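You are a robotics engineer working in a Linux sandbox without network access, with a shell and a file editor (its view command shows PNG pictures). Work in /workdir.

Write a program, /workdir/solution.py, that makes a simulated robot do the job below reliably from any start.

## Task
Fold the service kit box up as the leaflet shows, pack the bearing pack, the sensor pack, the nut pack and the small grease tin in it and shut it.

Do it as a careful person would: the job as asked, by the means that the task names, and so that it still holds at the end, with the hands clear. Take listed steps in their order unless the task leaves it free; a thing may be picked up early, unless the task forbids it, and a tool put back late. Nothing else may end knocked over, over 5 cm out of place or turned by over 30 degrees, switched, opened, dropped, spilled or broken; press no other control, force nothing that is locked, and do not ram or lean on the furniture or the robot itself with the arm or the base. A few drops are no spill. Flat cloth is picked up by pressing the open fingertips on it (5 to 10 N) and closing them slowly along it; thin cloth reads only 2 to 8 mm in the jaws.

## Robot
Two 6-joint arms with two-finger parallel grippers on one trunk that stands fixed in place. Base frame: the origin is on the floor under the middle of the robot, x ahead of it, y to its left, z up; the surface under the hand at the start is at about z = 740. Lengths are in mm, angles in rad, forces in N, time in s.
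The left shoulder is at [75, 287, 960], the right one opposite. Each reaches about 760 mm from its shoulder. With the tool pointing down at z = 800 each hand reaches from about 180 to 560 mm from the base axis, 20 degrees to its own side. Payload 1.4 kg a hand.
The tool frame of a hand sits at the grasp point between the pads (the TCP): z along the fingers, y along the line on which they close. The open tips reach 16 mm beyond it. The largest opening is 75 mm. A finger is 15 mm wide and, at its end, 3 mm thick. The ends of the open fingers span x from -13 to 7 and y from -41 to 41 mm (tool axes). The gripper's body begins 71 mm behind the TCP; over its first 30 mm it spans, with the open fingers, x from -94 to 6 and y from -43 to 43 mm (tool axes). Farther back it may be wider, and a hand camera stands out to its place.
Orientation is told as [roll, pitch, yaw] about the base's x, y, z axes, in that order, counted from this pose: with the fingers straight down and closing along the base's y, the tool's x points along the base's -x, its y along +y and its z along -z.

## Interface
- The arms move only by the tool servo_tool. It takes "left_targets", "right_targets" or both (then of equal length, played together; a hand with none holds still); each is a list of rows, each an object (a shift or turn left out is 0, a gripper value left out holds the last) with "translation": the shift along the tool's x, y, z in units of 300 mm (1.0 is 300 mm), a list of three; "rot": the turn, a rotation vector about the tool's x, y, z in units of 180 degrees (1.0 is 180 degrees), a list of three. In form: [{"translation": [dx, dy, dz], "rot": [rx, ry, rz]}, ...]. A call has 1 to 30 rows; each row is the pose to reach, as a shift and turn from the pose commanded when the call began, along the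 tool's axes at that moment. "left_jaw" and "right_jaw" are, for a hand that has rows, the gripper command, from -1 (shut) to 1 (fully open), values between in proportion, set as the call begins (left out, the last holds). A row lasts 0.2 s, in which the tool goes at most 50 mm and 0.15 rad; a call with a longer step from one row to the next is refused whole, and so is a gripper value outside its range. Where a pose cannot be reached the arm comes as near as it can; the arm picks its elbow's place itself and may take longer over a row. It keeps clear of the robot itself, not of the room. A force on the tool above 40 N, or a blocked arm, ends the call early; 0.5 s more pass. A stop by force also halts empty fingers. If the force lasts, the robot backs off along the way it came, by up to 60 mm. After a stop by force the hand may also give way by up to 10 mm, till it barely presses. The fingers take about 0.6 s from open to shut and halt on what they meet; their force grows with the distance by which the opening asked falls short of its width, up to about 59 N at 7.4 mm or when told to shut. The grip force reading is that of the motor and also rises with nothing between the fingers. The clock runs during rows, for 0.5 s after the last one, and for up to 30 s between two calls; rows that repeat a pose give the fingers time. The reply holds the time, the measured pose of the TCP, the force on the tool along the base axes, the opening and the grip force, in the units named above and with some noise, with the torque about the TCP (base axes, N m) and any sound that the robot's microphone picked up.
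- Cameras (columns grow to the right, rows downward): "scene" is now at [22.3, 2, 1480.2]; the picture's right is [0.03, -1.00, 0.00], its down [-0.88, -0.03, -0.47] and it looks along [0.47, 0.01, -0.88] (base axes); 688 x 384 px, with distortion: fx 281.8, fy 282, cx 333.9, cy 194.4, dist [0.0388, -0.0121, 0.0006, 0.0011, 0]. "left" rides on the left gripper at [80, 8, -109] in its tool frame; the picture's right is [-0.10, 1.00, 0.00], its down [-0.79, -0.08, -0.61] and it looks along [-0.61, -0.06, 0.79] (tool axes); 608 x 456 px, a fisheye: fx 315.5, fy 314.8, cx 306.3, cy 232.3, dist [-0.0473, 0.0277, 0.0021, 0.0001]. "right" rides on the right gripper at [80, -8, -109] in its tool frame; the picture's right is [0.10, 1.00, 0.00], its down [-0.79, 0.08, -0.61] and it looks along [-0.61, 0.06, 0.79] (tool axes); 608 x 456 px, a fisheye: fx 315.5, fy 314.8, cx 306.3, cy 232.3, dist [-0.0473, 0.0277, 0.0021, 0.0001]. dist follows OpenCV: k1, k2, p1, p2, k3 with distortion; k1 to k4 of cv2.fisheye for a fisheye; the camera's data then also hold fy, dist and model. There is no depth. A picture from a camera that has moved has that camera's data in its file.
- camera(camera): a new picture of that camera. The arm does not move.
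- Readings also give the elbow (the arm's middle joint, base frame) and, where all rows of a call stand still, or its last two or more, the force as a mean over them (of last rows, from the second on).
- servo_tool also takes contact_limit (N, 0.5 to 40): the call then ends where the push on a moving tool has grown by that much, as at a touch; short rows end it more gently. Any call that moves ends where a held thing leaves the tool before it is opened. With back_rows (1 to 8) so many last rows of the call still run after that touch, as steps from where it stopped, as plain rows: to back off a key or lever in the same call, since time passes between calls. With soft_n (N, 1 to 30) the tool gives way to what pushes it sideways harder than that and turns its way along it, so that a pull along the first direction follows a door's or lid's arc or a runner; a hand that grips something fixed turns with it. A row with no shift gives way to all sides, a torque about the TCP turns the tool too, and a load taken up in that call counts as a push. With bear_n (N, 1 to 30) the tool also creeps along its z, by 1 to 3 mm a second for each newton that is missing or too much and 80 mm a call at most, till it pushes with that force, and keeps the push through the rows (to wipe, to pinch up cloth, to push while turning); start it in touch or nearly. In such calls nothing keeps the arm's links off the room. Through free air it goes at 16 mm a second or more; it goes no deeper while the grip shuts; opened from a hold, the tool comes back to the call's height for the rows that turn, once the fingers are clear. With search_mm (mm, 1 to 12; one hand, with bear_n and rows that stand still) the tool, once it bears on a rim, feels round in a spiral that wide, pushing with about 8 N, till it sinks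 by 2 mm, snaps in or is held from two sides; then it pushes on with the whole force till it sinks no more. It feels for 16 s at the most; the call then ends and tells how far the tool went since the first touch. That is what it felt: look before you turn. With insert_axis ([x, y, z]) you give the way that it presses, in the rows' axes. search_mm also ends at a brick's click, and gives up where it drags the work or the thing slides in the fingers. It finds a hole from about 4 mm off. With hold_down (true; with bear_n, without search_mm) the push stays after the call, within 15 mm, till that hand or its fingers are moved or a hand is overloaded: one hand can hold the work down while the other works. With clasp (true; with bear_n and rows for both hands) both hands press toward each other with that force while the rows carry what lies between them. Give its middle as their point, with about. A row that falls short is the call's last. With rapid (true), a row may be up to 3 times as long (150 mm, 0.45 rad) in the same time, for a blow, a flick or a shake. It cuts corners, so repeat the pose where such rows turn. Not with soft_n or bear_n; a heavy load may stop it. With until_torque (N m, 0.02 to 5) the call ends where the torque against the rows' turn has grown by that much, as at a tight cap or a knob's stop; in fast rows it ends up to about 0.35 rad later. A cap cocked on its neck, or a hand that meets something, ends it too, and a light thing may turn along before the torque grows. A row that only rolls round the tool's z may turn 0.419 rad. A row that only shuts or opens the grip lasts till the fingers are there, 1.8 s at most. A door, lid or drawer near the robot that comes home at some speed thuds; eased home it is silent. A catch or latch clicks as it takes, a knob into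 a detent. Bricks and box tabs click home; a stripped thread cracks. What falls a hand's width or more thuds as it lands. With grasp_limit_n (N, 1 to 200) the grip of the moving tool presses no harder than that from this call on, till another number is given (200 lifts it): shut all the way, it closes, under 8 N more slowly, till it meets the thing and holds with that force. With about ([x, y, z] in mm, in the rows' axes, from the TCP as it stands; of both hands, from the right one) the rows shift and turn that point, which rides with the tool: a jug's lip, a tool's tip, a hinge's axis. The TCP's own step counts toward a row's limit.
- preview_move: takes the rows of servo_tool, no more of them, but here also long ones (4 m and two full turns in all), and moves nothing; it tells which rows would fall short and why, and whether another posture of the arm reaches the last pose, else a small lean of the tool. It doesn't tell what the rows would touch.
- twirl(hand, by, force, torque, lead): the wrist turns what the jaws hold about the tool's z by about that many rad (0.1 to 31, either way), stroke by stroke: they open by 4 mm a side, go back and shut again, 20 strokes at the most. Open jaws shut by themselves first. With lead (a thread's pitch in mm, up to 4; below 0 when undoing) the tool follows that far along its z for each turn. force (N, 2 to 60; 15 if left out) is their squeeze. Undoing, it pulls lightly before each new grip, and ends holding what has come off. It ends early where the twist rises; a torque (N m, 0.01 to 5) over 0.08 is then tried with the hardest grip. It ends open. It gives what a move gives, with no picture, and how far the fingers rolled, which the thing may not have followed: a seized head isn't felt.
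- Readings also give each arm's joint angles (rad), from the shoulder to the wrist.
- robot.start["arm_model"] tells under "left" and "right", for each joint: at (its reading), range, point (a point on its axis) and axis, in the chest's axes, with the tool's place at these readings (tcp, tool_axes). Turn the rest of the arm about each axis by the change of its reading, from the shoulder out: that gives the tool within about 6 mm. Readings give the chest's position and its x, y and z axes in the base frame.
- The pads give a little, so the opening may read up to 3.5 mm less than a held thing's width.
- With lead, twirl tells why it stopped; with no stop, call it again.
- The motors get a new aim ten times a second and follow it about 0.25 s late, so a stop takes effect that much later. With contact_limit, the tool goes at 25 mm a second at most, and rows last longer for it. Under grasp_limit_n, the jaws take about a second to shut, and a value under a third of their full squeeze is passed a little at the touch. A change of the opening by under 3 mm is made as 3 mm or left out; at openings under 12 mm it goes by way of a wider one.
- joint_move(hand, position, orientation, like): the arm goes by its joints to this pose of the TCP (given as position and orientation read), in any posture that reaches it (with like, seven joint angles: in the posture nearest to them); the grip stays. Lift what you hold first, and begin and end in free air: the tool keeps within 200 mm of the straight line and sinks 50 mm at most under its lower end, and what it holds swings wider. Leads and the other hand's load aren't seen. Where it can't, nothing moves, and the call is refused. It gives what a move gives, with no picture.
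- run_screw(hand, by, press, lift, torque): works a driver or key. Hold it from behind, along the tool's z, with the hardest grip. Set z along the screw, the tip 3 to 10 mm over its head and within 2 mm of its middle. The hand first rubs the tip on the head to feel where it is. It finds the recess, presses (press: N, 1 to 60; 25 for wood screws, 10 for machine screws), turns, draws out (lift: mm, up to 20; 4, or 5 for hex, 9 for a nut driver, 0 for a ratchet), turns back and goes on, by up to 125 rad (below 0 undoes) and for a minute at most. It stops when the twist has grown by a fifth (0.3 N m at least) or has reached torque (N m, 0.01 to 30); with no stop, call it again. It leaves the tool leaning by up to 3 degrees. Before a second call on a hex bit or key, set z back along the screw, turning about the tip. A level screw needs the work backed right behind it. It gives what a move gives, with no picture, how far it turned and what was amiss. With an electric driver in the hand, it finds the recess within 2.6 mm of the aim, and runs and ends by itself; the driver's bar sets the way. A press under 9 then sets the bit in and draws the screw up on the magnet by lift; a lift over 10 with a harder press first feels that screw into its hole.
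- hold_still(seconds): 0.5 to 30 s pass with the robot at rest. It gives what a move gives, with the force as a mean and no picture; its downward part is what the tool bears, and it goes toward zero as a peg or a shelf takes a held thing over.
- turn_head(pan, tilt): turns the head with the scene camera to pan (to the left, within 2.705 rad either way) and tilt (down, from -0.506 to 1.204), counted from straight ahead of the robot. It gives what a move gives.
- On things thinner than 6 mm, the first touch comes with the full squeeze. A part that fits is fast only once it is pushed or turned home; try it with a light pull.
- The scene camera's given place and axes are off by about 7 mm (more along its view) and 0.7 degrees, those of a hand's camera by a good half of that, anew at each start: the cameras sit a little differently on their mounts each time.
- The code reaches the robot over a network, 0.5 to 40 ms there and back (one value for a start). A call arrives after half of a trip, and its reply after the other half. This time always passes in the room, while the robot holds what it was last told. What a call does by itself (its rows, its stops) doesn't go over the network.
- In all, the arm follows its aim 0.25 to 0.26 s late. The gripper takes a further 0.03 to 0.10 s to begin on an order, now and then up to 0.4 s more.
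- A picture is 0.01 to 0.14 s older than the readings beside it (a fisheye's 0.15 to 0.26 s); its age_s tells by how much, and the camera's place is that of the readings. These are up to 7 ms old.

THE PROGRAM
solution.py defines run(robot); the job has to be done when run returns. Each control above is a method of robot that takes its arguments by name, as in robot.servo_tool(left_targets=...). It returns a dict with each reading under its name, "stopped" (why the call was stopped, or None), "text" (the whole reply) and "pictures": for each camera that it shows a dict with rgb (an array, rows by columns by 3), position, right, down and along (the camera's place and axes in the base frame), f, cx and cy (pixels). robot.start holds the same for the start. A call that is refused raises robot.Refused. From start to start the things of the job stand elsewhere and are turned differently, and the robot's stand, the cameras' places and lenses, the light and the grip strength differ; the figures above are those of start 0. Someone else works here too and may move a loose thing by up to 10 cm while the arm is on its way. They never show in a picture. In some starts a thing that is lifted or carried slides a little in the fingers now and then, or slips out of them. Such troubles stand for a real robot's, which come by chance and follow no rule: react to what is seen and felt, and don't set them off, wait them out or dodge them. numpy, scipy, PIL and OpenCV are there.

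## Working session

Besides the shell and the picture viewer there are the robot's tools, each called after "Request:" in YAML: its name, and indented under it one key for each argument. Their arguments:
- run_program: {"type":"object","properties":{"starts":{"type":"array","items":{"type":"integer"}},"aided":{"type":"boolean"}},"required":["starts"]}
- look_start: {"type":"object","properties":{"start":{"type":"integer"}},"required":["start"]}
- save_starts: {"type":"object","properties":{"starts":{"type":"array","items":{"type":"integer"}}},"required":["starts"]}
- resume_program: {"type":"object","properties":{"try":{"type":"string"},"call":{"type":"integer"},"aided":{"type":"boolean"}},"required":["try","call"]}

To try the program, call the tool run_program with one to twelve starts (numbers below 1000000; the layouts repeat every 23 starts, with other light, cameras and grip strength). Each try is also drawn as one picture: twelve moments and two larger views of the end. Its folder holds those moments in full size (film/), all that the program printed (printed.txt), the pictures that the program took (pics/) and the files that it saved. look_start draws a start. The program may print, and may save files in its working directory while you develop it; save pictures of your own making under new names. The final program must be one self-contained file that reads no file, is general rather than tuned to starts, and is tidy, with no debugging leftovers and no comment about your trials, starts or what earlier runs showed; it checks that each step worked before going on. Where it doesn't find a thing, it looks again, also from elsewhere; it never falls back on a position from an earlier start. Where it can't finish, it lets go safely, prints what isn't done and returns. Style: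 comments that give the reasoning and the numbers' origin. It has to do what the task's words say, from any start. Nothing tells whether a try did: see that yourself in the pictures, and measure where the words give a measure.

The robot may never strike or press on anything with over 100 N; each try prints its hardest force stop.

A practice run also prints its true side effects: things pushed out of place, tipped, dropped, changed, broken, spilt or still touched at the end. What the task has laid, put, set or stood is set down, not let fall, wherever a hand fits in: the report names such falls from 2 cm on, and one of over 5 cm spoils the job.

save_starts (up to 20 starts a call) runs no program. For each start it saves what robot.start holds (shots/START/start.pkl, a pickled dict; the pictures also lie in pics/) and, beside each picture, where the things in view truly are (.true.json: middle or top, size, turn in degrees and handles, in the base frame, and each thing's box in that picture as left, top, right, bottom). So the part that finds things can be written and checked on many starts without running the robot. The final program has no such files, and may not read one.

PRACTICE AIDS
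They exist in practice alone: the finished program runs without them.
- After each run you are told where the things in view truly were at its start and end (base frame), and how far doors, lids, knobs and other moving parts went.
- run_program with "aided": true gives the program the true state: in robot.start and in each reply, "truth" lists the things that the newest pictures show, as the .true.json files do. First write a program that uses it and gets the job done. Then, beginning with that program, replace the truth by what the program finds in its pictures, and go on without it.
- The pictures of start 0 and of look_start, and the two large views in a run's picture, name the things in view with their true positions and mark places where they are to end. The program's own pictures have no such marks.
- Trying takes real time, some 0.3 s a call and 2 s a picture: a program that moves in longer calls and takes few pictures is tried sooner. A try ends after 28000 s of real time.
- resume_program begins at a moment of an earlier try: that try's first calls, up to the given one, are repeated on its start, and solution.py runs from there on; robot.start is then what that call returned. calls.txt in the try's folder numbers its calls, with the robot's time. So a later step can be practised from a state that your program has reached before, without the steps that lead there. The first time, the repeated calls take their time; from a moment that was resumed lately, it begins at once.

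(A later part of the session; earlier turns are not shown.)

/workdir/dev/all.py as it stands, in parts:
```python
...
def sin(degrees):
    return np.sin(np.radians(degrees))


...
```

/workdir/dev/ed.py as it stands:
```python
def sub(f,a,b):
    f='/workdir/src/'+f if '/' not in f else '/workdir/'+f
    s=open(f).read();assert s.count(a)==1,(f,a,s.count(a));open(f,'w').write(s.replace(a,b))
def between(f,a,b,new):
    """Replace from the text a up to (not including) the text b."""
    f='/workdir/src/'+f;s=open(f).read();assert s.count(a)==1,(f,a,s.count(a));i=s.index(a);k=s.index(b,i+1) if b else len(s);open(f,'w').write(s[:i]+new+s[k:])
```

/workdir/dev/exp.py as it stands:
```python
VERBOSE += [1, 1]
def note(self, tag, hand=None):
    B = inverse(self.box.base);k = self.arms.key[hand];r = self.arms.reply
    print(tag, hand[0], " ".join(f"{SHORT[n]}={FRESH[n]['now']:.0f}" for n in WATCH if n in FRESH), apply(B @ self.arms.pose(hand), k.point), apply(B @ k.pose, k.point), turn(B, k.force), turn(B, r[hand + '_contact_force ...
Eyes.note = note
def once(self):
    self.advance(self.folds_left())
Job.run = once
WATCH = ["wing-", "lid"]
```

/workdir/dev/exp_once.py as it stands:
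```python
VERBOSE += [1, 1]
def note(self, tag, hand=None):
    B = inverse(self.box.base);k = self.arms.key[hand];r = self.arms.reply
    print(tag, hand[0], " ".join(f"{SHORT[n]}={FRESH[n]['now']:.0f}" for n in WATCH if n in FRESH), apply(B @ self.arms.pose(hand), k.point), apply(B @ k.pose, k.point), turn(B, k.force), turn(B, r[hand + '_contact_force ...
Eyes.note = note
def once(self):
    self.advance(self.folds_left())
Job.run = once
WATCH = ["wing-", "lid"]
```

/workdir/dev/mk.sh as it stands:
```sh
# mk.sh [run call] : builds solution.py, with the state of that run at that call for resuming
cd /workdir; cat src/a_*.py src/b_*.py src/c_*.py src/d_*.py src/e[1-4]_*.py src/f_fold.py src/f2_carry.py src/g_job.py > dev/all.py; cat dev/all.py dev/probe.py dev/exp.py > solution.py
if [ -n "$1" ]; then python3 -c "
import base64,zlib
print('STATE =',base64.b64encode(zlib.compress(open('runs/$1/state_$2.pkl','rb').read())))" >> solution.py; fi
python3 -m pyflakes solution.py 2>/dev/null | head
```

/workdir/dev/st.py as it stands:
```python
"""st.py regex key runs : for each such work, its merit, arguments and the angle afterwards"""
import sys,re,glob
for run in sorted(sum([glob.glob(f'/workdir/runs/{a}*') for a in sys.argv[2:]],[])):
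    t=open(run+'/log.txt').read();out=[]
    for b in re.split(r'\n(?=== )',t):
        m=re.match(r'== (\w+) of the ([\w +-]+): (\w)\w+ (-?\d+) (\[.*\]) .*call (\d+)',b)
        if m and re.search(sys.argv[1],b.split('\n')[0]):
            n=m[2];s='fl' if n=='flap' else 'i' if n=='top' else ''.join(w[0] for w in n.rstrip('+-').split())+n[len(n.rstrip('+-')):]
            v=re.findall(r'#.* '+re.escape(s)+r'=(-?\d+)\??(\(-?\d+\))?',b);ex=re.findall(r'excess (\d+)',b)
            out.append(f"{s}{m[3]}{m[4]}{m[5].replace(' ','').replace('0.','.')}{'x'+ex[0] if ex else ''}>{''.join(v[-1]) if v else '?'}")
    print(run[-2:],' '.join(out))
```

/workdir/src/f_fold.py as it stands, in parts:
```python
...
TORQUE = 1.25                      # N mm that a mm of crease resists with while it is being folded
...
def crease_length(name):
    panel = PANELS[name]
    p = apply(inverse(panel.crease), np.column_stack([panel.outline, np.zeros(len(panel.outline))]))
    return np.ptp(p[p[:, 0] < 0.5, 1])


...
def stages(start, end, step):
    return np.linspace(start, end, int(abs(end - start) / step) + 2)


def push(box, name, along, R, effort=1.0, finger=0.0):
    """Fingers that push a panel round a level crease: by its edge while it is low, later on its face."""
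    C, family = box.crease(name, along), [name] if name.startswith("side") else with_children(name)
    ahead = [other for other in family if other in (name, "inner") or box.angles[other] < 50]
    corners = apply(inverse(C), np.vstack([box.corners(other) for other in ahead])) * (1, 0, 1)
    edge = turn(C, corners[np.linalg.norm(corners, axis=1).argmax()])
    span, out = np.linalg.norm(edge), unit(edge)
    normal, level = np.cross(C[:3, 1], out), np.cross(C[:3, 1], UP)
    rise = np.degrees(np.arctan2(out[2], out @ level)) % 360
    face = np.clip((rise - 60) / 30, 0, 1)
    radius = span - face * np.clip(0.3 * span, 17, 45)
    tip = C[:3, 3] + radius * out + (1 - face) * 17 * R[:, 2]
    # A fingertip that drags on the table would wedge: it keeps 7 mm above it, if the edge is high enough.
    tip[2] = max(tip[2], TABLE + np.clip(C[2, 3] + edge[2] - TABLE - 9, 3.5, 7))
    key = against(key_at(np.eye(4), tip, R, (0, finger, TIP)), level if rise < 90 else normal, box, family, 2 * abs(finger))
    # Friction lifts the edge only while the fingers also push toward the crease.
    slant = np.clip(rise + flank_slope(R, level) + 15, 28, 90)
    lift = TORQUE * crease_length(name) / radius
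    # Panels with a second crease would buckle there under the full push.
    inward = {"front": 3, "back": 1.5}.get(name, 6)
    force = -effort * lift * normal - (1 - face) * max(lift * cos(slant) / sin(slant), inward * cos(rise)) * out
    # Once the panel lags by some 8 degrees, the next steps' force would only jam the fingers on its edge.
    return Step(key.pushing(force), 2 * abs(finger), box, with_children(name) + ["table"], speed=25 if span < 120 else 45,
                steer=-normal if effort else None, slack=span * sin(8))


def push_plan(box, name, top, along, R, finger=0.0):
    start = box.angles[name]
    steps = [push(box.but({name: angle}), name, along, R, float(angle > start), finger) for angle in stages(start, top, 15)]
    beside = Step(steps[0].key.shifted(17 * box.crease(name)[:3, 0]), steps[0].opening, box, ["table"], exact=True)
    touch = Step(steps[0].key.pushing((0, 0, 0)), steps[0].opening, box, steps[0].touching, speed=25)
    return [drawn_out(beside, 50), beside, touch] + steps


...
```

Request:
resume_program:
  try: "087_start35"
  call: 463
  aided: true

```text
start 35: the program ran to its end; ended at 1158 s after 52 calls; force stops 0; side effects: none; picture: runs/096_start35/film.png
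truly, at the start (base frame, mm): service kit box middle [426.0, 207.0, 741.0], turned 10.0 degrees; bearing pack middle [314.0, -142.0, 749.0], turned -99.0 degrees; service kit box inside top [426.0, 208.0, 743.0], turned 10.0 degrees; sensor pack middle [428.0, -252.0, 749.0], turned -5.0 degrees; nut pack middle [494.0, -110.0, 749.0], turned 72.0 degrees; small grease tin middle [303.0, -262.0, 749.0], turned 134.0 degrees; service kit box left front ear middle [329.0, 85.0, 741.0], turned to -0.0 degrees (shut 90.0, open 0.0); service kit box left side middle [311.0, 186.0, 741.0], turned to 0.0 degrees (shut 90.0, open 0.0); service kit box front wall middle [444.0, 106.0, 741.0], turned to -0.0 degrees (shut 90.0, open 0.0); service kit box wall top middle [449.0, 77.0, 741.0], turned to -0.0 degrees (shut 90.0, open 0.0); service kit box inner wall middle [454.0, 49.0, 741.0], turned to -0.0 degrees (shut 90.0, open 0.0); service kit box left back ear middle [293.0, 286.0, 741.0], turned to 0.0 degrees (shut 90.0, open 0.0); service kit box back wall middle [408.0, 307.0, 741.0], turned to -0.0 degrees (shut 90.0, open 0.0); service kit box right front ear middle [559.0, 126.0, 741.0], turned to -0.0 degrees (shut 90.0, open 0.0); service kit box right side middle [541.0, 227.0, 741.0], turned to 0.0 degrees (shut 90.0, open 0.0); service kit box left lid wing middle [285.0, 387.0, 741.0], turned to 0.0 degrees (shut 90.0, open 0.0)
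truly, at the end (base frame, mm): service kit box middle [396.0, 50.0, 742.0], turned -12.0 degrees; service kit box inside top [396.0, 52.0, 743.0], turned -12.0 degrees; nut pack middle [350.0, -200.0, 749.0], turned 90.0 degrees; small grease tin middle [303.0, -262.0, 749.0], turned 134.0 degrees; service kit box right back ear middle [473.0, 112.0, 768.0], turned to 85.7 degrees (shut 90.0, open 0.0); service kit box back wall middle [416.0, 151.0, 742.0], turned to -0.0 degrees (shut 90.0, open 0.0); service kit box left lid wing middle [352.0, 266.0, 761.0], turned to 94.7 degrees (shut 90.0, open 0.0); service kit box left back ear middle [348.0, 136.0, 768.0], turned to 87.2 degrees (shut 90.0, open 0.0); service kit box lid middle [436.0, 246.0, 741.0], turned to 0.0 degrees (shut 90.0, open 0.0); service kit box right side middle [486.0, 32.0, 767.0], turned to 88.7 degrees (shut 90.0, open 0.0); service kit box left side middle [305.0, 69.0, 767.0], turned to 88.8 degrees (shut 90.0, open 0.0); service kit box right lid wing middle [539.0, 228.0, 749.0], turned to 21.3 degrees (shut 90.0, open 0.0); service kit box wall top middle [381.0, -22.0, 793.0], turned to 78.3 degrees (shut 90.0, open 0.0); service kit box lid flap middle [454.0, 335.0, 749.0], turned to 20.3 degrees (shut 90.0, open 0.0); service kit box front wall middle [380.0, -25.0, 767.0], turned to 89.6 degrees (shut 90.0, open 0.0); leaflet middle [770.0, 133.0, 873.0], turned -87.0 degrees
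truly, parts that move: service kit box left front ear turns from 90 (shut) to 0 (open) degrees: -0 at the start, -0 to 89.6 on the way, 89.6 at the end; service kit box left side turns from 90 (shut) to 0 (open) degrees: 0 at the start, 0 to 88.8 on the way, 88.8 at the end; service kit box front wall turns from 90 (shut) to 0 (open) degrees: -0 at the start, -0 to 89.6 on the way, 89.6 at the end; service kit box wall top turns from 90 (shut) to 0 (open) degrees: -0 at the start, -0 to 78.3 on the way, 78.3 at the end; service kit box inner wall turns from 90 (shut) to 0 (open) degrees: -0 at the start, -0 to 100.7 on the way, 100.7 at the end; service kit box left back ear turns from 90 (shut) to 0 (open) degrees: 0 at the start, 0 to 87.2 on the way, 87.2 at the end; service kit box back wall turns from 90 (shut) to 0 (open) degrees: -0 at the start, -0 to -0 on the way, -0 at the end; service kit box right front ear turns from 90 (shut) to 0 (open) degrees: -0 at the start, -0 to -0 on the way, -0 at the end
DONE
end call 515 1158s real 137s cpu 48s
```

```bash
cd /workdir && grep -E "^steer|#" runs/096_start35/log.txt | cut -c1-140 | head -44
```

```text
steer 3.8+0.0 lag 2.7 give 6.9 l w-=22 l=0 [-126.3  200.5    8. ] [-124.9  199.8   10.4] [ 6.2 -0.   0.3] [-7.9  0.7  2.7] 0.0
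steer 3.8+0.1 lag 4.9 give 9.0 l w-=35 l=0 [-122.5  200.2   16.4] [-117.6  199.8   18.3] [ 5.5  0.  -0.4] [-8.5  1.9  2.3] 0.0
steer 4.1+0.2 lag 11.4 give 10.2 l w-=42 l=0 [-119.4  200.1   20.7] [-108.5  199.7   24.3] [ 4.8  0.  -0.1] [-7.9  2.6  1.2] 0.0
steer 4.1+1.0 lag 10.0 give 10.2 l w-=43 l=0 [-118.3  200.5   21.6] [-108.5  199.7   24.3] [ 5.5 -0.   0.2] [-10.3   2.    4. ] 0.0
steer 4.1+1.7 lag 8.2 give 10.2 l w-=46 l=0 [-117.   200.5   23.1] [-108.5  199.7   24.3] [ 6.1 -0.   0.5] [-9.3  1.   3.7] 0.0
steer 4.1+2.2 lag 6.0 give 10.2 l w-=49 l=0 [-115.4  200.5   24.7] [-108.5  199.7   24.3] [ 6.6 -0.   0.7] [-9.5  1.6  5.3] 0.0
steer 4.1+2.6 lag -1.3 give 10.2 l w-=59 l=0 [-109.2  200.3   28.8] [-108.5  199.7   24.3] [ 7.  -0.   0.9] [-11.7   0.9   9.4] 0.0
steer 5.1+1.0 lag -18.5 give 10.1 l w-=107 l=0 [-80.5 200.1  32.9] [-98.2 199.3  27.3] [ 6.1 -0.   0.8] [-4.5  0.6 -0.4] 0.0
steer 6.4-0.3 lag -18.3 give 8.8 l w-=122 l=0 [-71.5 200.1  33.2] [-90.1 199.   27.9] [ 6.1  0.  -0.4] [-4.9 -0.3 -0.4] 0.0
steer 6.4-1.7 lag -11.9 give 6.7 l w-=127 l=0 [-69.3 200.3  31.3] [-83.  199.   27.7] [ 4.4  0.  -1.5] [-3.3  0.2  1.9] 0.0
steer 6.4-3.0 lag -8.1 give 4.2 l w-=137 l=0 [-65.1 200.3  27.5] [-76.1 199.   25.5] [ 2.9  0.  -1.9] [-2.7 -0.   2.7] 0.0
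steer 6.4-4.3 lag -5.2 give 2.1 l w-=147 l=0 [-61.1 200.   22.8] [-70.1 199.   21.5] [ 1.4  0.  -1.5] [-1.9  0.7  3.2] 0.0
steer 6.4-6.0 lag -1.0 give 0.9 l w-=156 l=0 [-58.9 199.9  18.4] [-65.5 199.   16.1] [ 0.2  0.  -0.3] [-1.6  0.4  3.3] 0.0
steer 6.4-6.4 lag -2.4 give 0.9 l w-=158 l=0 [-58.3 199.8  17.2] [-65.5 199.   16.1] [-0. -0.  0.] [-0.4  0.2  2.7] 0.0
steer 6.4-6.4 lag -2.4 give 0.9 l w-=158 l=0 [-58.3 199.8  17.2] [-65.5 199.   16.1] [-0. -0.  0.] [-0.5  0.7  2.7] 0.0
steer 6.4-6.4 lag -2.4 give 0.9 l w-=158 l=0 [-58.3 199.8  17.2] [-65.5 199.   16.1] [-0. -0.  0.] [-0.7  0.4  2.6] 0.0
  #3 r 1158s 55/55 d[-0.5 -0.2 -0.3] e[7 1 1] be+=85?(86) be-=88?(87) w-=94?(95)
  #4 l 1158s 74/74 d[ 0.4 -0.2  0.2] e[6 2 1] be+=84(86) be-=87(87) w-=95(95)
```

```bash
cd /workdir && python3 dev/st.py "sweep of the (side|front)" 087 | cut -c1-190; cd dev; cat > _e.py <<'E'
from ed import *
sub('f_fold.py','''    tip = C[:3, 3] + radius * out + (1 - face) * 17 * R[:, 2]''','''    tip = C[:3, 3] + radius * out + (1 - face) * min(0.28 * span, 17) * R[:, 2]''')
E
python3 _e.py; cd ..; sh dev/mk.sh 087_start35 463
```

```text
27 s-l29[0,[.1,.2,-1.0]]>82(85) s+l18[0,[.1,-.2,-1.0]]>80(80) fr37[0,[.1,.2,-1.0]]>49(48)
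35 s-l34[48,[.1,.2,-1.0]]>83(85) s+l6[48,[.1,-.2,-1.0]]>82(81) fr37[0,[.1,.2,-1.0]]>49(48)
36 
37 s-l37[0,[.3,.0,-1.0]]>84(87) s+l31[48,[-.1,-.2,-1.0]]>83(83) fr38[0,[.1,.2,-1.0]]>39(39)
38 s-l37[0,[.3,.0,-1.0]]>83(84) s+l32[48,[-.1,-.2,-1.0]]>83(83) fr37[0,[.1,.2,-1.0]]>52(51)
39 s-l33[-48,[.1,-.2,-1.0]]>82(86) s+l12[0,[.1,-.2,-1.0]]>77(77) fr38[0,[.1,.2,-1.0]]>50(50)
40 s+l27[0,[.1,-.2,-1.0]]>80(80) s-l7[48,[-.1,-.2,-1.0]]>83(84) fr38[0,[.1,.2,-1.0]]>55(49)
41 s+r32[-48,[.1,.2,-1.0]]>80(81) s-l36[-48,[.1,-.2,-1.0]]>86(88) fr38[0,[.1,.2,-1.0]]>49(49)
42 s-l28[0,[.1,-.2,-1.0]]>83(86) s+l15[0,[.1,-.2,-1.0]]>80(80) fr38[0,[.1,.2,-1.0]]>52(49)
43 s-l36[0,[.3,.0,-1.0]]>83(85) s+l11[48,[.3,.0,-1.0]]>80(80) fr34[-67,[-.1,.2,-1.0]]>49(49)
44 s-l37[0,[.3,.0,-1.0]]>83(85) s+l29[48,[-.0,-.5,-.9]]>80(81) fr37[0,[.1,.2,-1.0]]>50(49)
45 s-r37[0,[.1,.2,-1.0]]>86(86) s+l32[48,[-.1,-.2,-1.0]]>83(83) fr38[0,[.1,.2,-1.0]]>47(51)
```

Request:
resume_program:
  try: "087_start35"
  call: 463
  aided: true

```text
start 35: the program ran to its end; ended at 1158 s after 52 calls; force stops 0; side effects: none; picture: runs/097_start35/film.png
truly, at the start (base frame, mm): service kit box middle [426.0, 207.0, 741.0], turned 10.0 degrees; bearing pack middle [314.0, -142.0, 749.0], turned -99.0 degrees; service kit box inside top [426.0, 208.0, 743.0], turned 10.0 degrees; sensor pack middle [428.0, -252.0, 749.0], turned -5.0 degrees; nut pack middle [494.0, -110.0, 749.0], turned 72.0 degrees; small grease tin middle [303.0, -262.0, 749.0], turned 134.0 degrees; service kit box left front ear middle [329.0, 85.0, 741.0], turned to -0.0 degrees (shut 90.0, open 0.0); service kit box left side middle [311.0, 186.0, 741.0], turned to 0.0 degrees (shut 90.0, open 0.0); service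 kit box front wall middle [444.0, 106.0, 741.0], turned to -0.0 degrees (shut 90.0, open 0.0); service kit box wall top middle [449.0, 77.0, 741.0], turned to -0.0 degrees (shut 90.0, open 0.0); service kit box inner wall middle [454.0, 49.0, 741.0], turned to -0.0 degrees (shut 90.0, open 0.0); service kit box left back ear middle [293.0, 286.0, 741.0], turned to 0.0 degrees (shut 90.0, open 0.0); service kit box back wall middle [408.0, 307.0, 741.0], turned to -0.0 degrees (shut 90.0, open 0.0); service kit box right front ear middle [559.0, 126.0, 741.0], turned to -0.0 degrees (shut 90.0, open 0.0); service kit box right side middle [541.0, 227.0, 741.0], turned to 0.0 degrees (shut 90.0, open 0.0); service kit box left lid wing middle [285.0, 387.0, 741.0], turned to 0.0 degrees (shut 90.0, open 0.0)
truly, at the end (base frame, mm): service kit box middle [395.0, 50.0, 742.0], turned -12.0 degrees; service kit box inside top [396.0, 52.0, 743.0], turned -12.0 degrees; nut pack middle [350.0, -200.0, 749.0], turned 90.0 degrees; small grease tin middle [303.0, -262.0, 749.0], turned 134.0 degrees; service kit box right back ear middle [473.0, 111.0, 768.0], turned to 85.7 degrees (shut 90.0, open 0.0); service kit box back wall middle [416.0, 151.0, 742.0], turned to -0.0 degrees (shut 90.0, open 0.0); service kit box left lid wing middle [352.0, 266.0, 761.0], turned to 94.2 degrees (shut 90.0, open 0.0); service kit box left back ear middle [348.0, 136.0, 768.0], turned to 87.2 degrees (shut 90.0, open 0.0); service kit box lid middle [435.0, 246.0, 741.0], turned to 0.0 degrees (shut 90.0, open 0.0); service kit box right side middle [486.0, 32.0, 767.0], turned to 88.8 degrees (shut 90.0, open 0.0); service kit box left side middle [305.0, 69.0, 767.0], turned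 to 88.8 degrees (shut 90.0, open 0.0); service kit box right lid wing middle [539.0, 228.0, 749.0], turned to 21.3 degrees (shut 90.0, open 0.0); service kit box wall top middle [381.0, -22.0, 793.0], turned to 78.3 degrees (shut 90.0, open 0.0); service kit box lid flap middle [454.0, 335.0, 749.0], turned to 20.3 degrees (shut 90.0, open 0.0); service kit box front wall middle [380.0, -25.0, 767.0], turned to 89.6 degrees (shut 90.0, open 0.0); leaflet middle [770.0, 133.0, 873.0], turned -87.0 degrees
truly, parts that move: service kit box left front ear turns from 90 (shut) to 0 (open) degrees: -0 at the start, -0 to 89.6 on the way, 89.6 at the end; service kit box left side turns from 90 (shut) to 0 (open) degrees: 0 at the start, 0 to 88.8 on the way, 88.8 at the end; service kit box front wall turns from 90 (shut) to 0 (open) degrees: -0 at the start, -0 to 89.6 on the way, 89.6 at the end; service kit box wall top turns from 90 (shut) to 0 (open) degrees: -0 at the start, -0 to 78.3 on the way, 78.3 at the end; service kit box inner wall turns from 90 (shut) to 0 (open) degrees: -0 at the start, -0 to 100.7 on the way, 100.7 at the end; service kit box left back ear turns from 90 (shut) to 0 (open) degrees: 0 at the start, 0 to 87.2 on the way, 87.2 at the end; service kit box back wall turns from 90 (shut) to 0 (open) degrees: -0 at the start, -0 to -0 on the way, -0 at the end; service kit box right front ear turns from 90 (shut) to 0 (open) degrees: -0 at the start, -0 to -0 on the way, -0 at the end
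DONE
end call 515 1158s real 127s cpu 47s
```

```bash
cd /workdir && grep -E "^steer|#" runs/097_start35/log.txt | cut -c1-140 | head -44
```

```text
steer 3.8+0.0 lag -3.8 give 6.8 l w-=37 l=0 [-121.4  200.3   17.3] [-124.8  199.6   15.1] [ 6.2 -0.   0.3] [-7.2 -0.5  0.3] 0.0
steer 3.8-0.4 lag -0.2 give 9.0 l w-=47 l=0 [-117.2  200.3   23. ] [-117.5  199.6   23.1] [ 5.1  0.  -0.7] [-4.6  1.6 -0.4] 0.0
steer 4.1-0.4 lag 5.6 give 10.2 l w-=54 l=0 [-113.6  200.2   26.5] [-108.3  199.5   28.4] [ 4.3  0.  -0.4] [-7.1  0.8  1.6] 0.0
steer 5.1-0.0 lag 15.1 give 10.1 l w-=54 l=0 [-113.   200.2   26.6] [-98.1 199.2  29.1] [ 5.1 -0.   0.6] [-11.8   2.    8.8] 0.0
steer 5.1+1.0 lag 14.2 give 10.1 l w-=55 l=0 [-112.2  200.1   27. ] [-98.1 199.2  29.1] [ 6.1 -0.   0.8] [-12.8   1.5   8.9] 0.0
steer 5.1+2.0 lag -8.8 give 10.1 l w-=89 l=0 [-90.  200.1  33. ] [-98.1 199.2  29.1] [ 7.1 -0.   0.9] [-5.6 -0.3 -1. ] 0.0
steer 6.4+0.6 lag -17.9 give 8.8 l w-=121 l=0 [-71.9 200.8  33.9] [-90.2 199.   27.9] [ 6.9  0.  -0.4] [-4.4 -0.4  0. ] 0.0
steer 6.4-0.9 lag -12.7 give 6.7 l w-=128 l=0 [-68.5 201.   31.4] [-83.  199.   27.7] [ 5.2  0.  -1.7] [-4.6 -0.2  1.9] 0.0
steer 6.4-2.2 lag -8.2 give 4.2 l w-=137 l=0 [-64.9 200.8  27.8] [-76.2 199.   25.5] [ 3.5  0.  -2.3] [-2.8  1.2  1.9] 0.0
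steer 6.4-3.5 lag -5.5 give 2.1 l w-=148 l=0 [-60.8 200.7  22.7] [-70.1 199.   21.5] [ 1.9  0.  -2.1] [-1.8  0.2  2.7] 0.0
steer 6.4-5.3 lag -0.7 give 0.9 l w-=155 l=0 [-58.9 200.3  18.8] [-65.5 199.   16.1] [ 0.5  0.  -0.9] [-0.5 -0.5  3.3] 0.0
steer 6.4-5.8 lag -2.0 give 0.9 l w-=157 l=0 [-58.2 200.7  17.6] [-65.5 199.   16.1] [ 0.3  0.  -0.5] [-1.7  1.   3.2] 0.0
steer 6.4-6.4 lag -2.1 give 0.9 l w-=157 l=0 [-58.2 200.6  17.5] [-65.5 199.   16.1] [-0. -0.  0.] [-0.2  0.7  1.7] 0.0
steer 6.4-6.4 lag -2.1 give 0.9 l w-=157 l=0 [-58.2 200.6  17.5] [-65.5 199.   16.1] [-0. -0.  0.] [-1.1  0.1  3.4] 0.0
  #3 r 1158s 56/56 d[-0.4 -0.4 -0.3] e[8 2 1] be+=85?(86) be-=88?(87) w-=94?(94)
  #4 l 1158s 73/73 d[0.1 0.1 0.3] e[7 2 1] be+=84(86) be-=87(87) w-=95(94)
```

```bash
cd /workdir/dev; cat > _e.py <<'E'
from ed import *
sub('f_fold.py','''    lift = TORQUE * crease_length(name) / radius
''','''    lift = TORQUE * crease_length(name) / ((radius + span) / 2)          # the fingers slide inward only half as far as they are led
''')
sub('f_fold.py','for angle in stages(start, top, 15)]\n    beside','for angle in stages(start, top, 15 if name in ("front", "back") else 10)]\n    beside')
sub('f_fold.py','slack=span * sin(8))','slack=span * sin(6))')
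sub('f_fold.py','lags by some 8 degrees','lags by some 6 degrees')
E
python3 _e.py; cd ..; sh dev/mk.sh 087_start35 463
```

```text
(no output)
```

Request:
resume_program:
  try: "087_start35"
  call: 463
  aided: true

```text
start 35: the program ran to its end; ended at 1166 s after 62 calls; force stops 0; side effects: none; picture: runs/098_start35/film.png
truly, at the start (base frame, mm): service kit box middle [426.0, 207.0, 741.0], turned 10.0 degrees; bearing pack middle [314.0, -142.0, 749.0], turned -99.0 degrees; service kit box inside top [426.0, 208.0, 743.0], turned 10.0 degrees; sensor pack middle [428.0, -252.0, 749.0], turned -5.0 degrees; nut pack middle [494.0, -110.0, 749.0], turned 72.0 degrees; small grease tin middle [303.0, -262.0, 749.0], turned 134.0 degrees; service kit box left front ear middle [329.0, 85.0, 741.0], turned to -0.0 degrees (shut 90.0, open 0.0); service kit box left side middle [311.0, 186.0, 741.0], turned to 0.0 degrees (shut 90.0, open 0.0); service kit box front wall middle [444.0, 106.0, 741.0], turned to -0.0 degrees (shut 90.0, open 0.0); service kit box wall top middle [449.0, 77.0, 741.0], turned to -0.0 degrees (shut 90.0, open 0.0); service kit box inner wall middle [454.0, 49.0, 741.0], turned to -0.0 degrees (shut 90.0, open 0.0); service kit box left back ear middle [293.0, 286.0, 741.0], turned to 0.0 degrees (shut 90.0, open 0.0); service kit box back wall middle [408.0, 307.0, 741.0], turned to -0.0 degrees (shut 90.0, open 0.0); service kit box right front ear middle [559.0, 126.0, 741.0], turned to -0.0 degrees (shut 90.0, open 0.0); service kit box right side middle [541.0, 227.0, 741.0], turned to 0.0 degrees (shut 90.0, open 0.0); service kit box left lid wing middle [285.0, 387.0, 741.0], turned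 to 0.0 degrees (shut 90.0, open 0.0)
truly, at the end (base frame, mm): service kit box middle [395.0, 50.0, 742.0], turned -12.0 degrees; service kit box inside top [396.0, 52.0, 743.0], turned -12.0 degrees; nut pack middle [350.0, -200.0, 749.0], turned 90.0 degrees; small grease tin middle [303.0, -262.0, 749.0], turned 134.0 degrees; service kit box right back ear middle [473.0, 111.0, 768.0], turned to 85.7 degrees (shut 90.0, open 0.0); service kit box back wall middle [416.0, 151.0, 742.0], turned to -0.0 degrees (shut 90.0, open 0.0); service kit box left lid wing middle [352.0, 266.0, 761.0], turned to 93.7 degrees (shut 90.0, open 0.0); service kit box left back ear middle [348.0, 136.0, 768.0], turned to 87.2 degrees (shut 90.0, open 0.0); service kit box lid middle [436.0, 246.0, 741.0], turned to 0.0 degrees (shut 90.0, open 0.0); service kit box right side middle [486.0, 32.0, 767.0], turned to 88.7 degrees (shut 90.0, open 0.0); service kit box left side middle [305.0, 69.0, 767.0], turned to 88.8 degrees (shut 90.0, open 0.0); service kit box right lid wing middle [539.0, 228.0, 749.0], turned to 21.3 degrees (shut 90.0, open 0.0); service kit box wall top middle [381.0, -22.0, 793.0], turned to 78.3 degrees (shut 90.0, open 0.0); service kit box lid flap middle [454.0, 335.0, 749.0], turned to 20.3 degrees (shut 90.0, open 0.0); service kit box front wall middle [380.0, -25.0, 767.0], turned to 89.6 degrees (shut 90.0, open 0.0); leaflet middle [770.0, 133.0, 873.0], turned -87.0 degrees
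truly, parts that move: service kit box left front ear turns from 90 (shut) to 0 (open) degrees: -0 at the start, -0 to 89.6 on the way, 89.6 at the end; service kit box left side turns from 90 (shut) to 0 (open) degrees: 0 at the start, 0 to 88.8 on the way, 88.8 at the end; service kit box front wall turns from 90 (shut) to 0 (open) degrees: -0 at the start, -0 to 89.6 on the way, 89.6 at the end; service kit box wall top turns from 90 (shut) to 0 (open) degrees: -0 at the start, -0 to 78.3 on the way, 78.3 at the end; service kit box inner wall turns from 90 (shut) to 0 (open) degrees: -0 at the start, -0 to 100.7 on the way, 100.7 at the end; service kit box left back ear turns from 90 (shut) to 0 (open) degrees: 0 at the start, 0 to 87.2 on the way, 87.2 at the end; service kit box back wall turns from 90 (shut) to 0 (open) degrees: -0 at the start, -0 to -0 on the way, -0 at the end; service kit box right front ear turns from 90 (shut) to 0 (open) degrees: -0 at the start, -0 to -0 on the way, -0 at the end
DONE
end call 525 1166s real 163s cpu 67s
```

```bash
cd /workdir && grep -E "^steer|#" runs/098_start35/log.txt | cut -c1-140 | head -44; echo 'STOP_AT = None' > dev/exp.py; sh dev/mk.sh
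```

```text
steer 3.8+0.0 lag -2.3 give 5.9 l w-=28 l=0 [-124.5  200.6   13.2] [-126.9  199.6   11.9] [ 6.4 -0.   0.7] [-8.3 -0.7  1.9] 0.0
steer 3.8-0.3 lag -0.5 give 7.5 l w-=36 l=0 [-122.2  200.5   17.7] [-122.9  199.6   17.6] [ 5.8  0.  -0.2] [-6.3  0.4  0.8] 0.0
steer 3.8-0.3 lag 0.1 give 8.9 l w-=44 l=0 [-118.5  200.3   22.9] [-118.1  199.6   22.6] [ 5.2  0.  -0.7] [-5.3  0.8  0.2] 0.0
steer 3.8-0.3 lag 4.0 give 9.8 l w-=49 l=0 [-116.3  200.2   25.3] [-112.5  199.6   26.8] [ 4.6  0.  -0.8] [-4.8  0.9 -0.7] 0.0
steer 4.0-0.0 lag 10.3 give 10.3 l w-=50 l=0 [-116.   200.2   25.8] [-106.   199.4   28.9] [ 4.3  0.  -0.1] [-8.5  1.4  3.3] 0.0
steer 4.0+0.7 lag 9.1 give 10.3 l w-=51 l=0 [-114.9  200.3   26.5] [-106.   199.4   28.9] [ 5.  -0.   0.2] [-7.1  2.5  4.6] 0.0
steer 4.0+1.3 lag 8.9 give 10.3 l w-=51 l=0 [-114.7  200.4   26.6] [-106.   199.4   28.9] [ 5.6 -0.   0.4] [-8.9  1.2  4.5] 0.0
steer 4.0+1.9 lag 8.5 give 10.3 l w-=51 l=0 [-114.4  200.3   26.7] [-106.   199.4   28.9] [ 6.1 -0.   0.7] [-9.7  1.2  5.4] 0.0
steer 4.0+2.5 lag 6.7 give 10.3 l w-=53 l=0 [-112.8  200.4   27.7] [-106.   199.4   28.9] [ 6.7 -0.   0.9] [-11.8   1.4   7.6] 0.0
steer 4.0+2.9 lag -22.3 give 10.3 l w-=98 l=0 [-85.  200.5  36.4] [-106.   199.4   28.9] [ 7.1 -0.   1.1] [-4.3 -1.1 -0.5] 0.0
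steer 4.3+0.6 lag -18.0 give 10.2 l w-=103 l=0 [-82.5 200.4  36.1] [-99.4 199.2  29.2] [ 4.9 -0.   0.5] [-4.6  0.5  1. ] 0.0
steer 4.6-0.7 lag -16.1 give 9.6 l w-=111 l=0 [-78.  200.2  34.5] [-93.7 199.   28.3] [ 4.  -0.   0.2] [-4.8  0.1  1.8] 0.0
steer 4.8-1.8 lag -11.6 give 8.6 l w-=115 l=0 [-77.1 199.9  31.9] [-89.1 199.   28. ] [ 2.9  0.  -0.3] [-3.   1.1  4.4] 0.0
steer 4.8-2.8 lag -3.2 give 7.2 l w-=110 l=0 [-81.1 198.5  28.1] [-84.5 199.   27.9] [ 1.9  0.  -0.5] [-2.8 -0.3  1.9] 0.0
steer 4.8-3.1 lag 1.6 give 5.6 l w-=109 l=0 [-82.7 198.   24.9] [-80. 199.  27.] [ 1.5  0.  -0.7] [-4.   0.7  0.7] 0.0
steer 4.8-2.9 lag 1.9 give 4.1 l w-=118 l=0 [-80.5 197.5  21.5] [-75.7 199.   25.3] [ 1.6  0.  -1. ] [-4.3  1.2  3.3] 0.0
steer 4.8-2.6 lag 1.8 give 2.7 l w-=128 l=0 [-77.1 197.6  19.8] [-71.7 199.   22.8] [ 1.6  0.  -1.5] [-4.8  0.6  4. ] 0.0
steer 4.8-2.1 lag 0.5 give 1.6 l w-=142 l=0 [-73.5 197.9  16.3] [-68.3 199.   19.7] [ 1.6  0.  -2.1] [-4.  -0.2  5.1] 0.0
steer 4.8-1.9 lag 0.4 give 0.9 l w-=153 l=0 [-71.6 197.9  13.3] [-65.5 199.   16.1] [ 1.4  0.  -2.6] [-2.9  0.1  4.3] 0.0
steer 4.8-1.6 lag 0.4 give 0.9 l w-=153 l=0 [-71.6 197.9  13.3] [-65.5 199.   16.1] [ 1.5  0.  -2.8] [-3.3  0.8  3.6] 0.0
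steer 4.8-1.3 lag -1.0 give 0.9 l w-=157 l=0 [-70.9 197.9  12.1] [-65.5 199.   16.1] [ 1.6  0.  -3.1] [-2.9  0.   4.7] 0.0
steer 4.8-2.0 lag -0.9 give 0.9 l w-=157 l=0 [-70.9 198.   12.2] [-65.5 199.   16.1] [ 1.3  0.  -2.5] [-2.1  0.6  4. ] 0.0
  #3 r 1166s 57/57 d[-0.6  0.2 -0.2] e[8 1 1] be+=85?(86) be-=87?(87) w-=93?(94)
  #4 l 1166s 73/73 d[-0.2 -0.5  0.2] e[8 1 1] be+=85(86) be-=87(87) w-=95(94)
```

```bash
cd /workdir/dev; cat > _e.py <<'E'
from ed import *
sub('f_fold.py','''    face = np.clip((rise - 60) / 30, 0, 1)
''','''    # A wing is so short that the fingers would jam on its edge if they were led deeper than they first touch it.
    overlap, steep = (9, 75) if name.startswith("wing") else (17, 60)
    face = np.clip((rise - steep) / 30, 0, 1)
''')
sub('f_fold.py','min(0.28 * span, 17) * R[:, 2]','overlap * R[:, 2]')
sub('f_fold.py','15 if name in ("front", "back") else 10)]','10 if name.startswith("wing") else 15)]')
E
python3 _e.py; cd ..; cp dev/exp_once.py dev/exp.py; sh dev/mk.sh 087_start35 463
```

```text
(no output)
```

Request:
resume_program:
  try: "087_start35"
  call: 463
  aided: true

```text
start 35: the program ran to its end; ended at 1165 s after 60 calls; force stops 0; side effects: none; picture: runs/099_start35/film.png
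truly, at the start (base frame, mm): service kit box middle [426.0, 207.0, 741.0], turned 10.0 degrees; bearing pack middle [314.0, -142.0, 749.0], turned -99.0 degrees; service kit box inside top [426.0, 208.0, 743.0], turned 10.0 degrees; sensor pack middle [428.0, -252.0, 749.0], turned -5.0 degrees; nut pack middle [494.0, -110.0, 749.0], turned 72.0 degrees; small grease tin middle [303.0, -262.0, 749.0], turned 134.0 degrees; service kit box left front ear middle [329.0, 85.0, 741.0], turned to -0.0 degrees (shut 90.0, open 0.0); service kit box left side middle [311.0, 186.0, 741.0], turned to 0.0 degrees (shut 90.0, open 0.0); service kit box front wall middle [444.0, 106.0, 741.0], turned to -0.0 degrees (shut 90.0, open 0.0); service kit box wall top middle [449.0, 77.0, 741.0], turned to -0.0 degrees (shut 90.0, open 0.0); service kit box inner wall middle [454.0, 49.0, 741.0], turned to -0.0 degrees (shut 90.0, open 0.0); service kit box left back ear middle [293.0, 286.0, 741.0], turned to 0.0 degrees (shut 90.0, open 0.0); service kit box back wall middle [408.0, 307.0, 741.0], turned to -0.0 degrees (shut 90.0, open 0.0); service kit box right front ear middle [559.0, 126.0, 741.0], turned to -0.0 degrees (shut 90.0, open 0.0); service kit box right side middle [541.0, 227.0, 741.0], turned to 0.0 degrees (shut 90.0, open 0.0); service kit box left lid wing middle [285.0, 387.0, 741.0], turned to 0.0 degrees (shut 90.0, open 0.0)
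truly, at the end (base frame, mm): service kit box middle [396.0, 51.0, 742.0], turned -12.0 degrees; service kit box inside top [396.0, 52.0, 743.0], turned -12.0 degrees; nut pack middle [350.0, -200.0, 749.0], turned 90.0 degrees; small grease tin middle [303.0, -262.0, 749.0], turned 134.0 degrees; service kit box right back ear middle [473.0, 112.0, 768.0], turned to 85.7 degrees (shut 90.0, open 0.0); service kit box back wall middle [416.0, 151.0, 742.0], turned to -0.0 degrees (shut 90.0, open 0.0); service kit box left lid wing middle [352.0, 266.0, 761.0], turned to 93.5 degrees (shut 90.0, open 0.0); service kit box left back ear middle [348.0, 136.0, 768.0], turned to 87.2 degrees (shut 90.0, open 0.0); service kit box lid middle [436.0, 246.0, 741.0], turned to 0.0 degrees (shut 90.0, open 0.0); service kit box right side middle [486.0, 32.0, 767.0], turned to 88.7 degrees (shut 90.0, open 0.0); service kit box left side middle [305.0, 69.0, 767.0], turned to 88.8 degrees (shut 90.0, open 0.0); service kit box right lid wing middle [539.0, 228.0, 749.0], turned to 21.3 degrees (shut 90.0, open 0.0); service kit box wall top middle [381.0, -21.0, 793.0], turned to 78.3 degrees (shut 90.0, open 0.0); service kit box front wall middle [380.0, -25.0, 767.0], turned to 89.6 degrees (shut 90.0, open 0.0); service kit box lid flap middle [454.0, 335.0, 749.0], turned to 20.3 degrees (shut 90.0, open 0.0); leaflet middle [770.0, 133.0, 873.0], turned -87.0 degrees
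truly, parts that move: service kit box left front ear turns from 90 (shut) to 0 (open) degrees: -0 at the start, -0 to 89.6 on the way, 89.6 at the end; service kit box left side turns from 90 (shut) to 0 (open) degrees: 0 at the start, 0 to 88.8 on the way, 88.8 at the end; service kit box front wall turns from 90 (shut) to 0 (open) degrees: -0 at the start, -0 to 89.6 on the way, 89.6 at the end; service kit box wall top turns from 90 (shut) to 0 (open) degrees: -0 at the start, -0 to 78.3 on the way, 78.3 at the end; service kit box inner wall turns from 90 (shut) to 0 (open) degrees: -0 at the start, -0 to 100.7 on the way, 100.7 at the end; service kit box left back ear turns from 90 (shut) to 0 (open) degrees: 0 at the start, 0 to 87.2 on the way, 87.2 at the end; service kit box back wall turns from 90 (shut) to 0 (open) degrees: -0 at the start, -0 to -0 on the way, -0 at the end; service kit box right front ear turns from 90 (shut) to 0 (open) degrees: -0 at the start, -0 to -0 on the way, -0 at the end
DONE
end call 523 1164s real 155s cpu 67s
```

```bash
cd /workdir && grep -E "^steer|#" runs/099_start35/log.txt | cut -c1-140 | head -44; echo 'STOP_AT = None' > dev/exp.py; sh dev/mk.sh
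```

```text
steer 3.8+0.0 lag -4.7 give 6.0 l w-=34 l=0 [-122.8  200.7   17.5] [-127.6  199.4   14.9] [ 6.4 -0.   0.7] [-6.9  1.6  2.4] 0.0
steer 3.8-0.5 lag -3.5 give 7.6 l w-=41 l=0 [-120.   200.4   22.1] [-123.6  199.4   20.6] [ 5.6  0.  -0.4] [-5.7  0.9  0.4] 0.0
steer 3.8-0.9 lag -0.4 give 8.9 l w-=46 l=0 [-117.8  200.7   25.1] [-118.7  199.4   25.5] [ 4.8  0.  -1. ] [-3.   0.5 -1.9] 0.0
steer 3.8-0.9 lag 2.3 give 9.8 l w-=52 l=0 [-114.8  200.3   28. ] [-113.1  199.4   29.7] [ 4.1  0.  -1.1] [-4.4  0.1 -0.3] 0.0
steer 3.8-0.7 lag 6.7 give 10.2 l w-=56 l=0 [-112.9  200.2   29.6] [-106.9  199.4   32.8] [ 3.7  0.  -0.9] [-5.6  0.1  0.8] 0.0
steer 3.8-0.3 lag 6.3 give 10.2 l w-=56 l=0 [-112.5  200.3   29.7] [-106.9  199.4   32.8] [ 4.1  0.  -0.8] [-5.2  1.2  1.9] 0.0
steer 3.8+0.2 lag 6.2 give 10.2 l w-=56 l=0 [-112.4  200.3   29.7] [-106.9  199.4   32.8] [ 4.5  0.  -0.6] [-6.1  0.3  1.7] 0.0
steer 3.8+0.6 lag 5.0 give 10.2 l w-=58 l=0 [-111.3  200.3   30.3] [-106.9  199.4   32.8] [ 4.9  0.  -0.4] [-6.9  0.1  3.2] 0.0
steer 3.8+0.9 lag 2.8 give 10.2 l w-=60 l=0 [-109.4  200.3   31.4] [-106.9  199.4   32.8] [ 5.2  0.  -0.3] [-7.8  0.9  5.8] 0.0
steer 3.9+0.4 lag -6.2 give 10.1 l w-=83 l=0 [-94.5 200.1  36.5] [-100.4  199.4   34.3] [ 4.5  0.  -0.2] [-5.4 -1.   1.9] 0.0
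steer 4.1+0.0 lag -2.9 give 9.5 l w-=87 l=0 [-91.  199.6  32.7] [-93.9 199.2  32.7] [ 4.2 -0.   0. ] [-4.9  1.   1. ] 0.0
steer 4.4-0.2 lag -2.8 give 8.5 l w-=98 l=0 [-86.  199.7  30.5] [-88.8 199.1  30.6] [ 4.2  0.  -0.4] [-3.7 -0.4  1.6] 0.0
steer 4.8-0.4 lag -5.3 give 7.2 l w-=114 l=0 [-78.8 199.6  28.7] [-84.5 199.   27.9] [ 4.2  0.  -1.1] [-4.2  0.7  2.2] 0.0
steer 4.8-1.0 lag -4.7 give 5.6 l w-=123 l=0 [-74.9 199.8  26.9] [-80. 199.  27.] [ 3.5  0.  -1.6] [-3.4 -0.4  3.4] 0.0
steer 4.8-1.5 lag -3.2 give 4.1 l w-=130 l=0 [-72.2 199.5  24.8] [-75.7 199.   25.3] [ 2.7  0.  -1.8] [-4.2  0.2  2.9] 0.0
steer 4.8-2.1 lag -2.5 give 2.7 l w-=139 l=0 [-69.4 199.7  21.6] [-71.7 199.   22.8] [ 2.   0.  -1.8] [-3.  -0.7  3.8] 0.0
steer 4.8-2.7 lag -2.1 give 1.6 l w-=148 l=0 [-66.5 199.7  18.4] [-68.3 199.   19.7] [ 1.2  0.  -1.6] [-2.9  1.1  3.2] 0.0
steer 4.8-3.7 lag -1.0 give 0.9 l w-=156 l=0 [-64.9 199.5  15.2] [-65.5 199.   16.1] [ 0.5  0.  -1. ] [-4.  -0.5  4.9] 0.0
steer 4.8-4.4 lag -1.1 give 0.9 l w-=156 l=0 [-64.9 199.5  15.1] [-65.5 199.   16.1] [ 0.2  0.  -0.3] [-1.6 -0.1  3.9] 0.0
steer 4.8-4.8 lag -1.1 give 0.9 l w-=156 l=0 [-64.9 199.5  15.1] [-65.5 199.   16.1] [-0.  0.  0.] [-0.8  0.8  3.2] 0.0
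steer 4.8-4.8 lag -1.1 give 0.9 l w-=156 l=0 [-64.9 199.5  15.1] [-65.5 199.   16.1] [-0.  0.  0.] [-1.3  1.   2.5] 0.0
  #3 r 1164s 54/55 d[0.9 1.9 0. ] e[5 -1 1] be+=84?(86) be-=86?(87) w-=94?(94)
  #4 l 1164s 74/75 d[-0.7 -2.5  0. ] e[6 1 1] be+=85(86) be-=87(87) w-=93(94)
```

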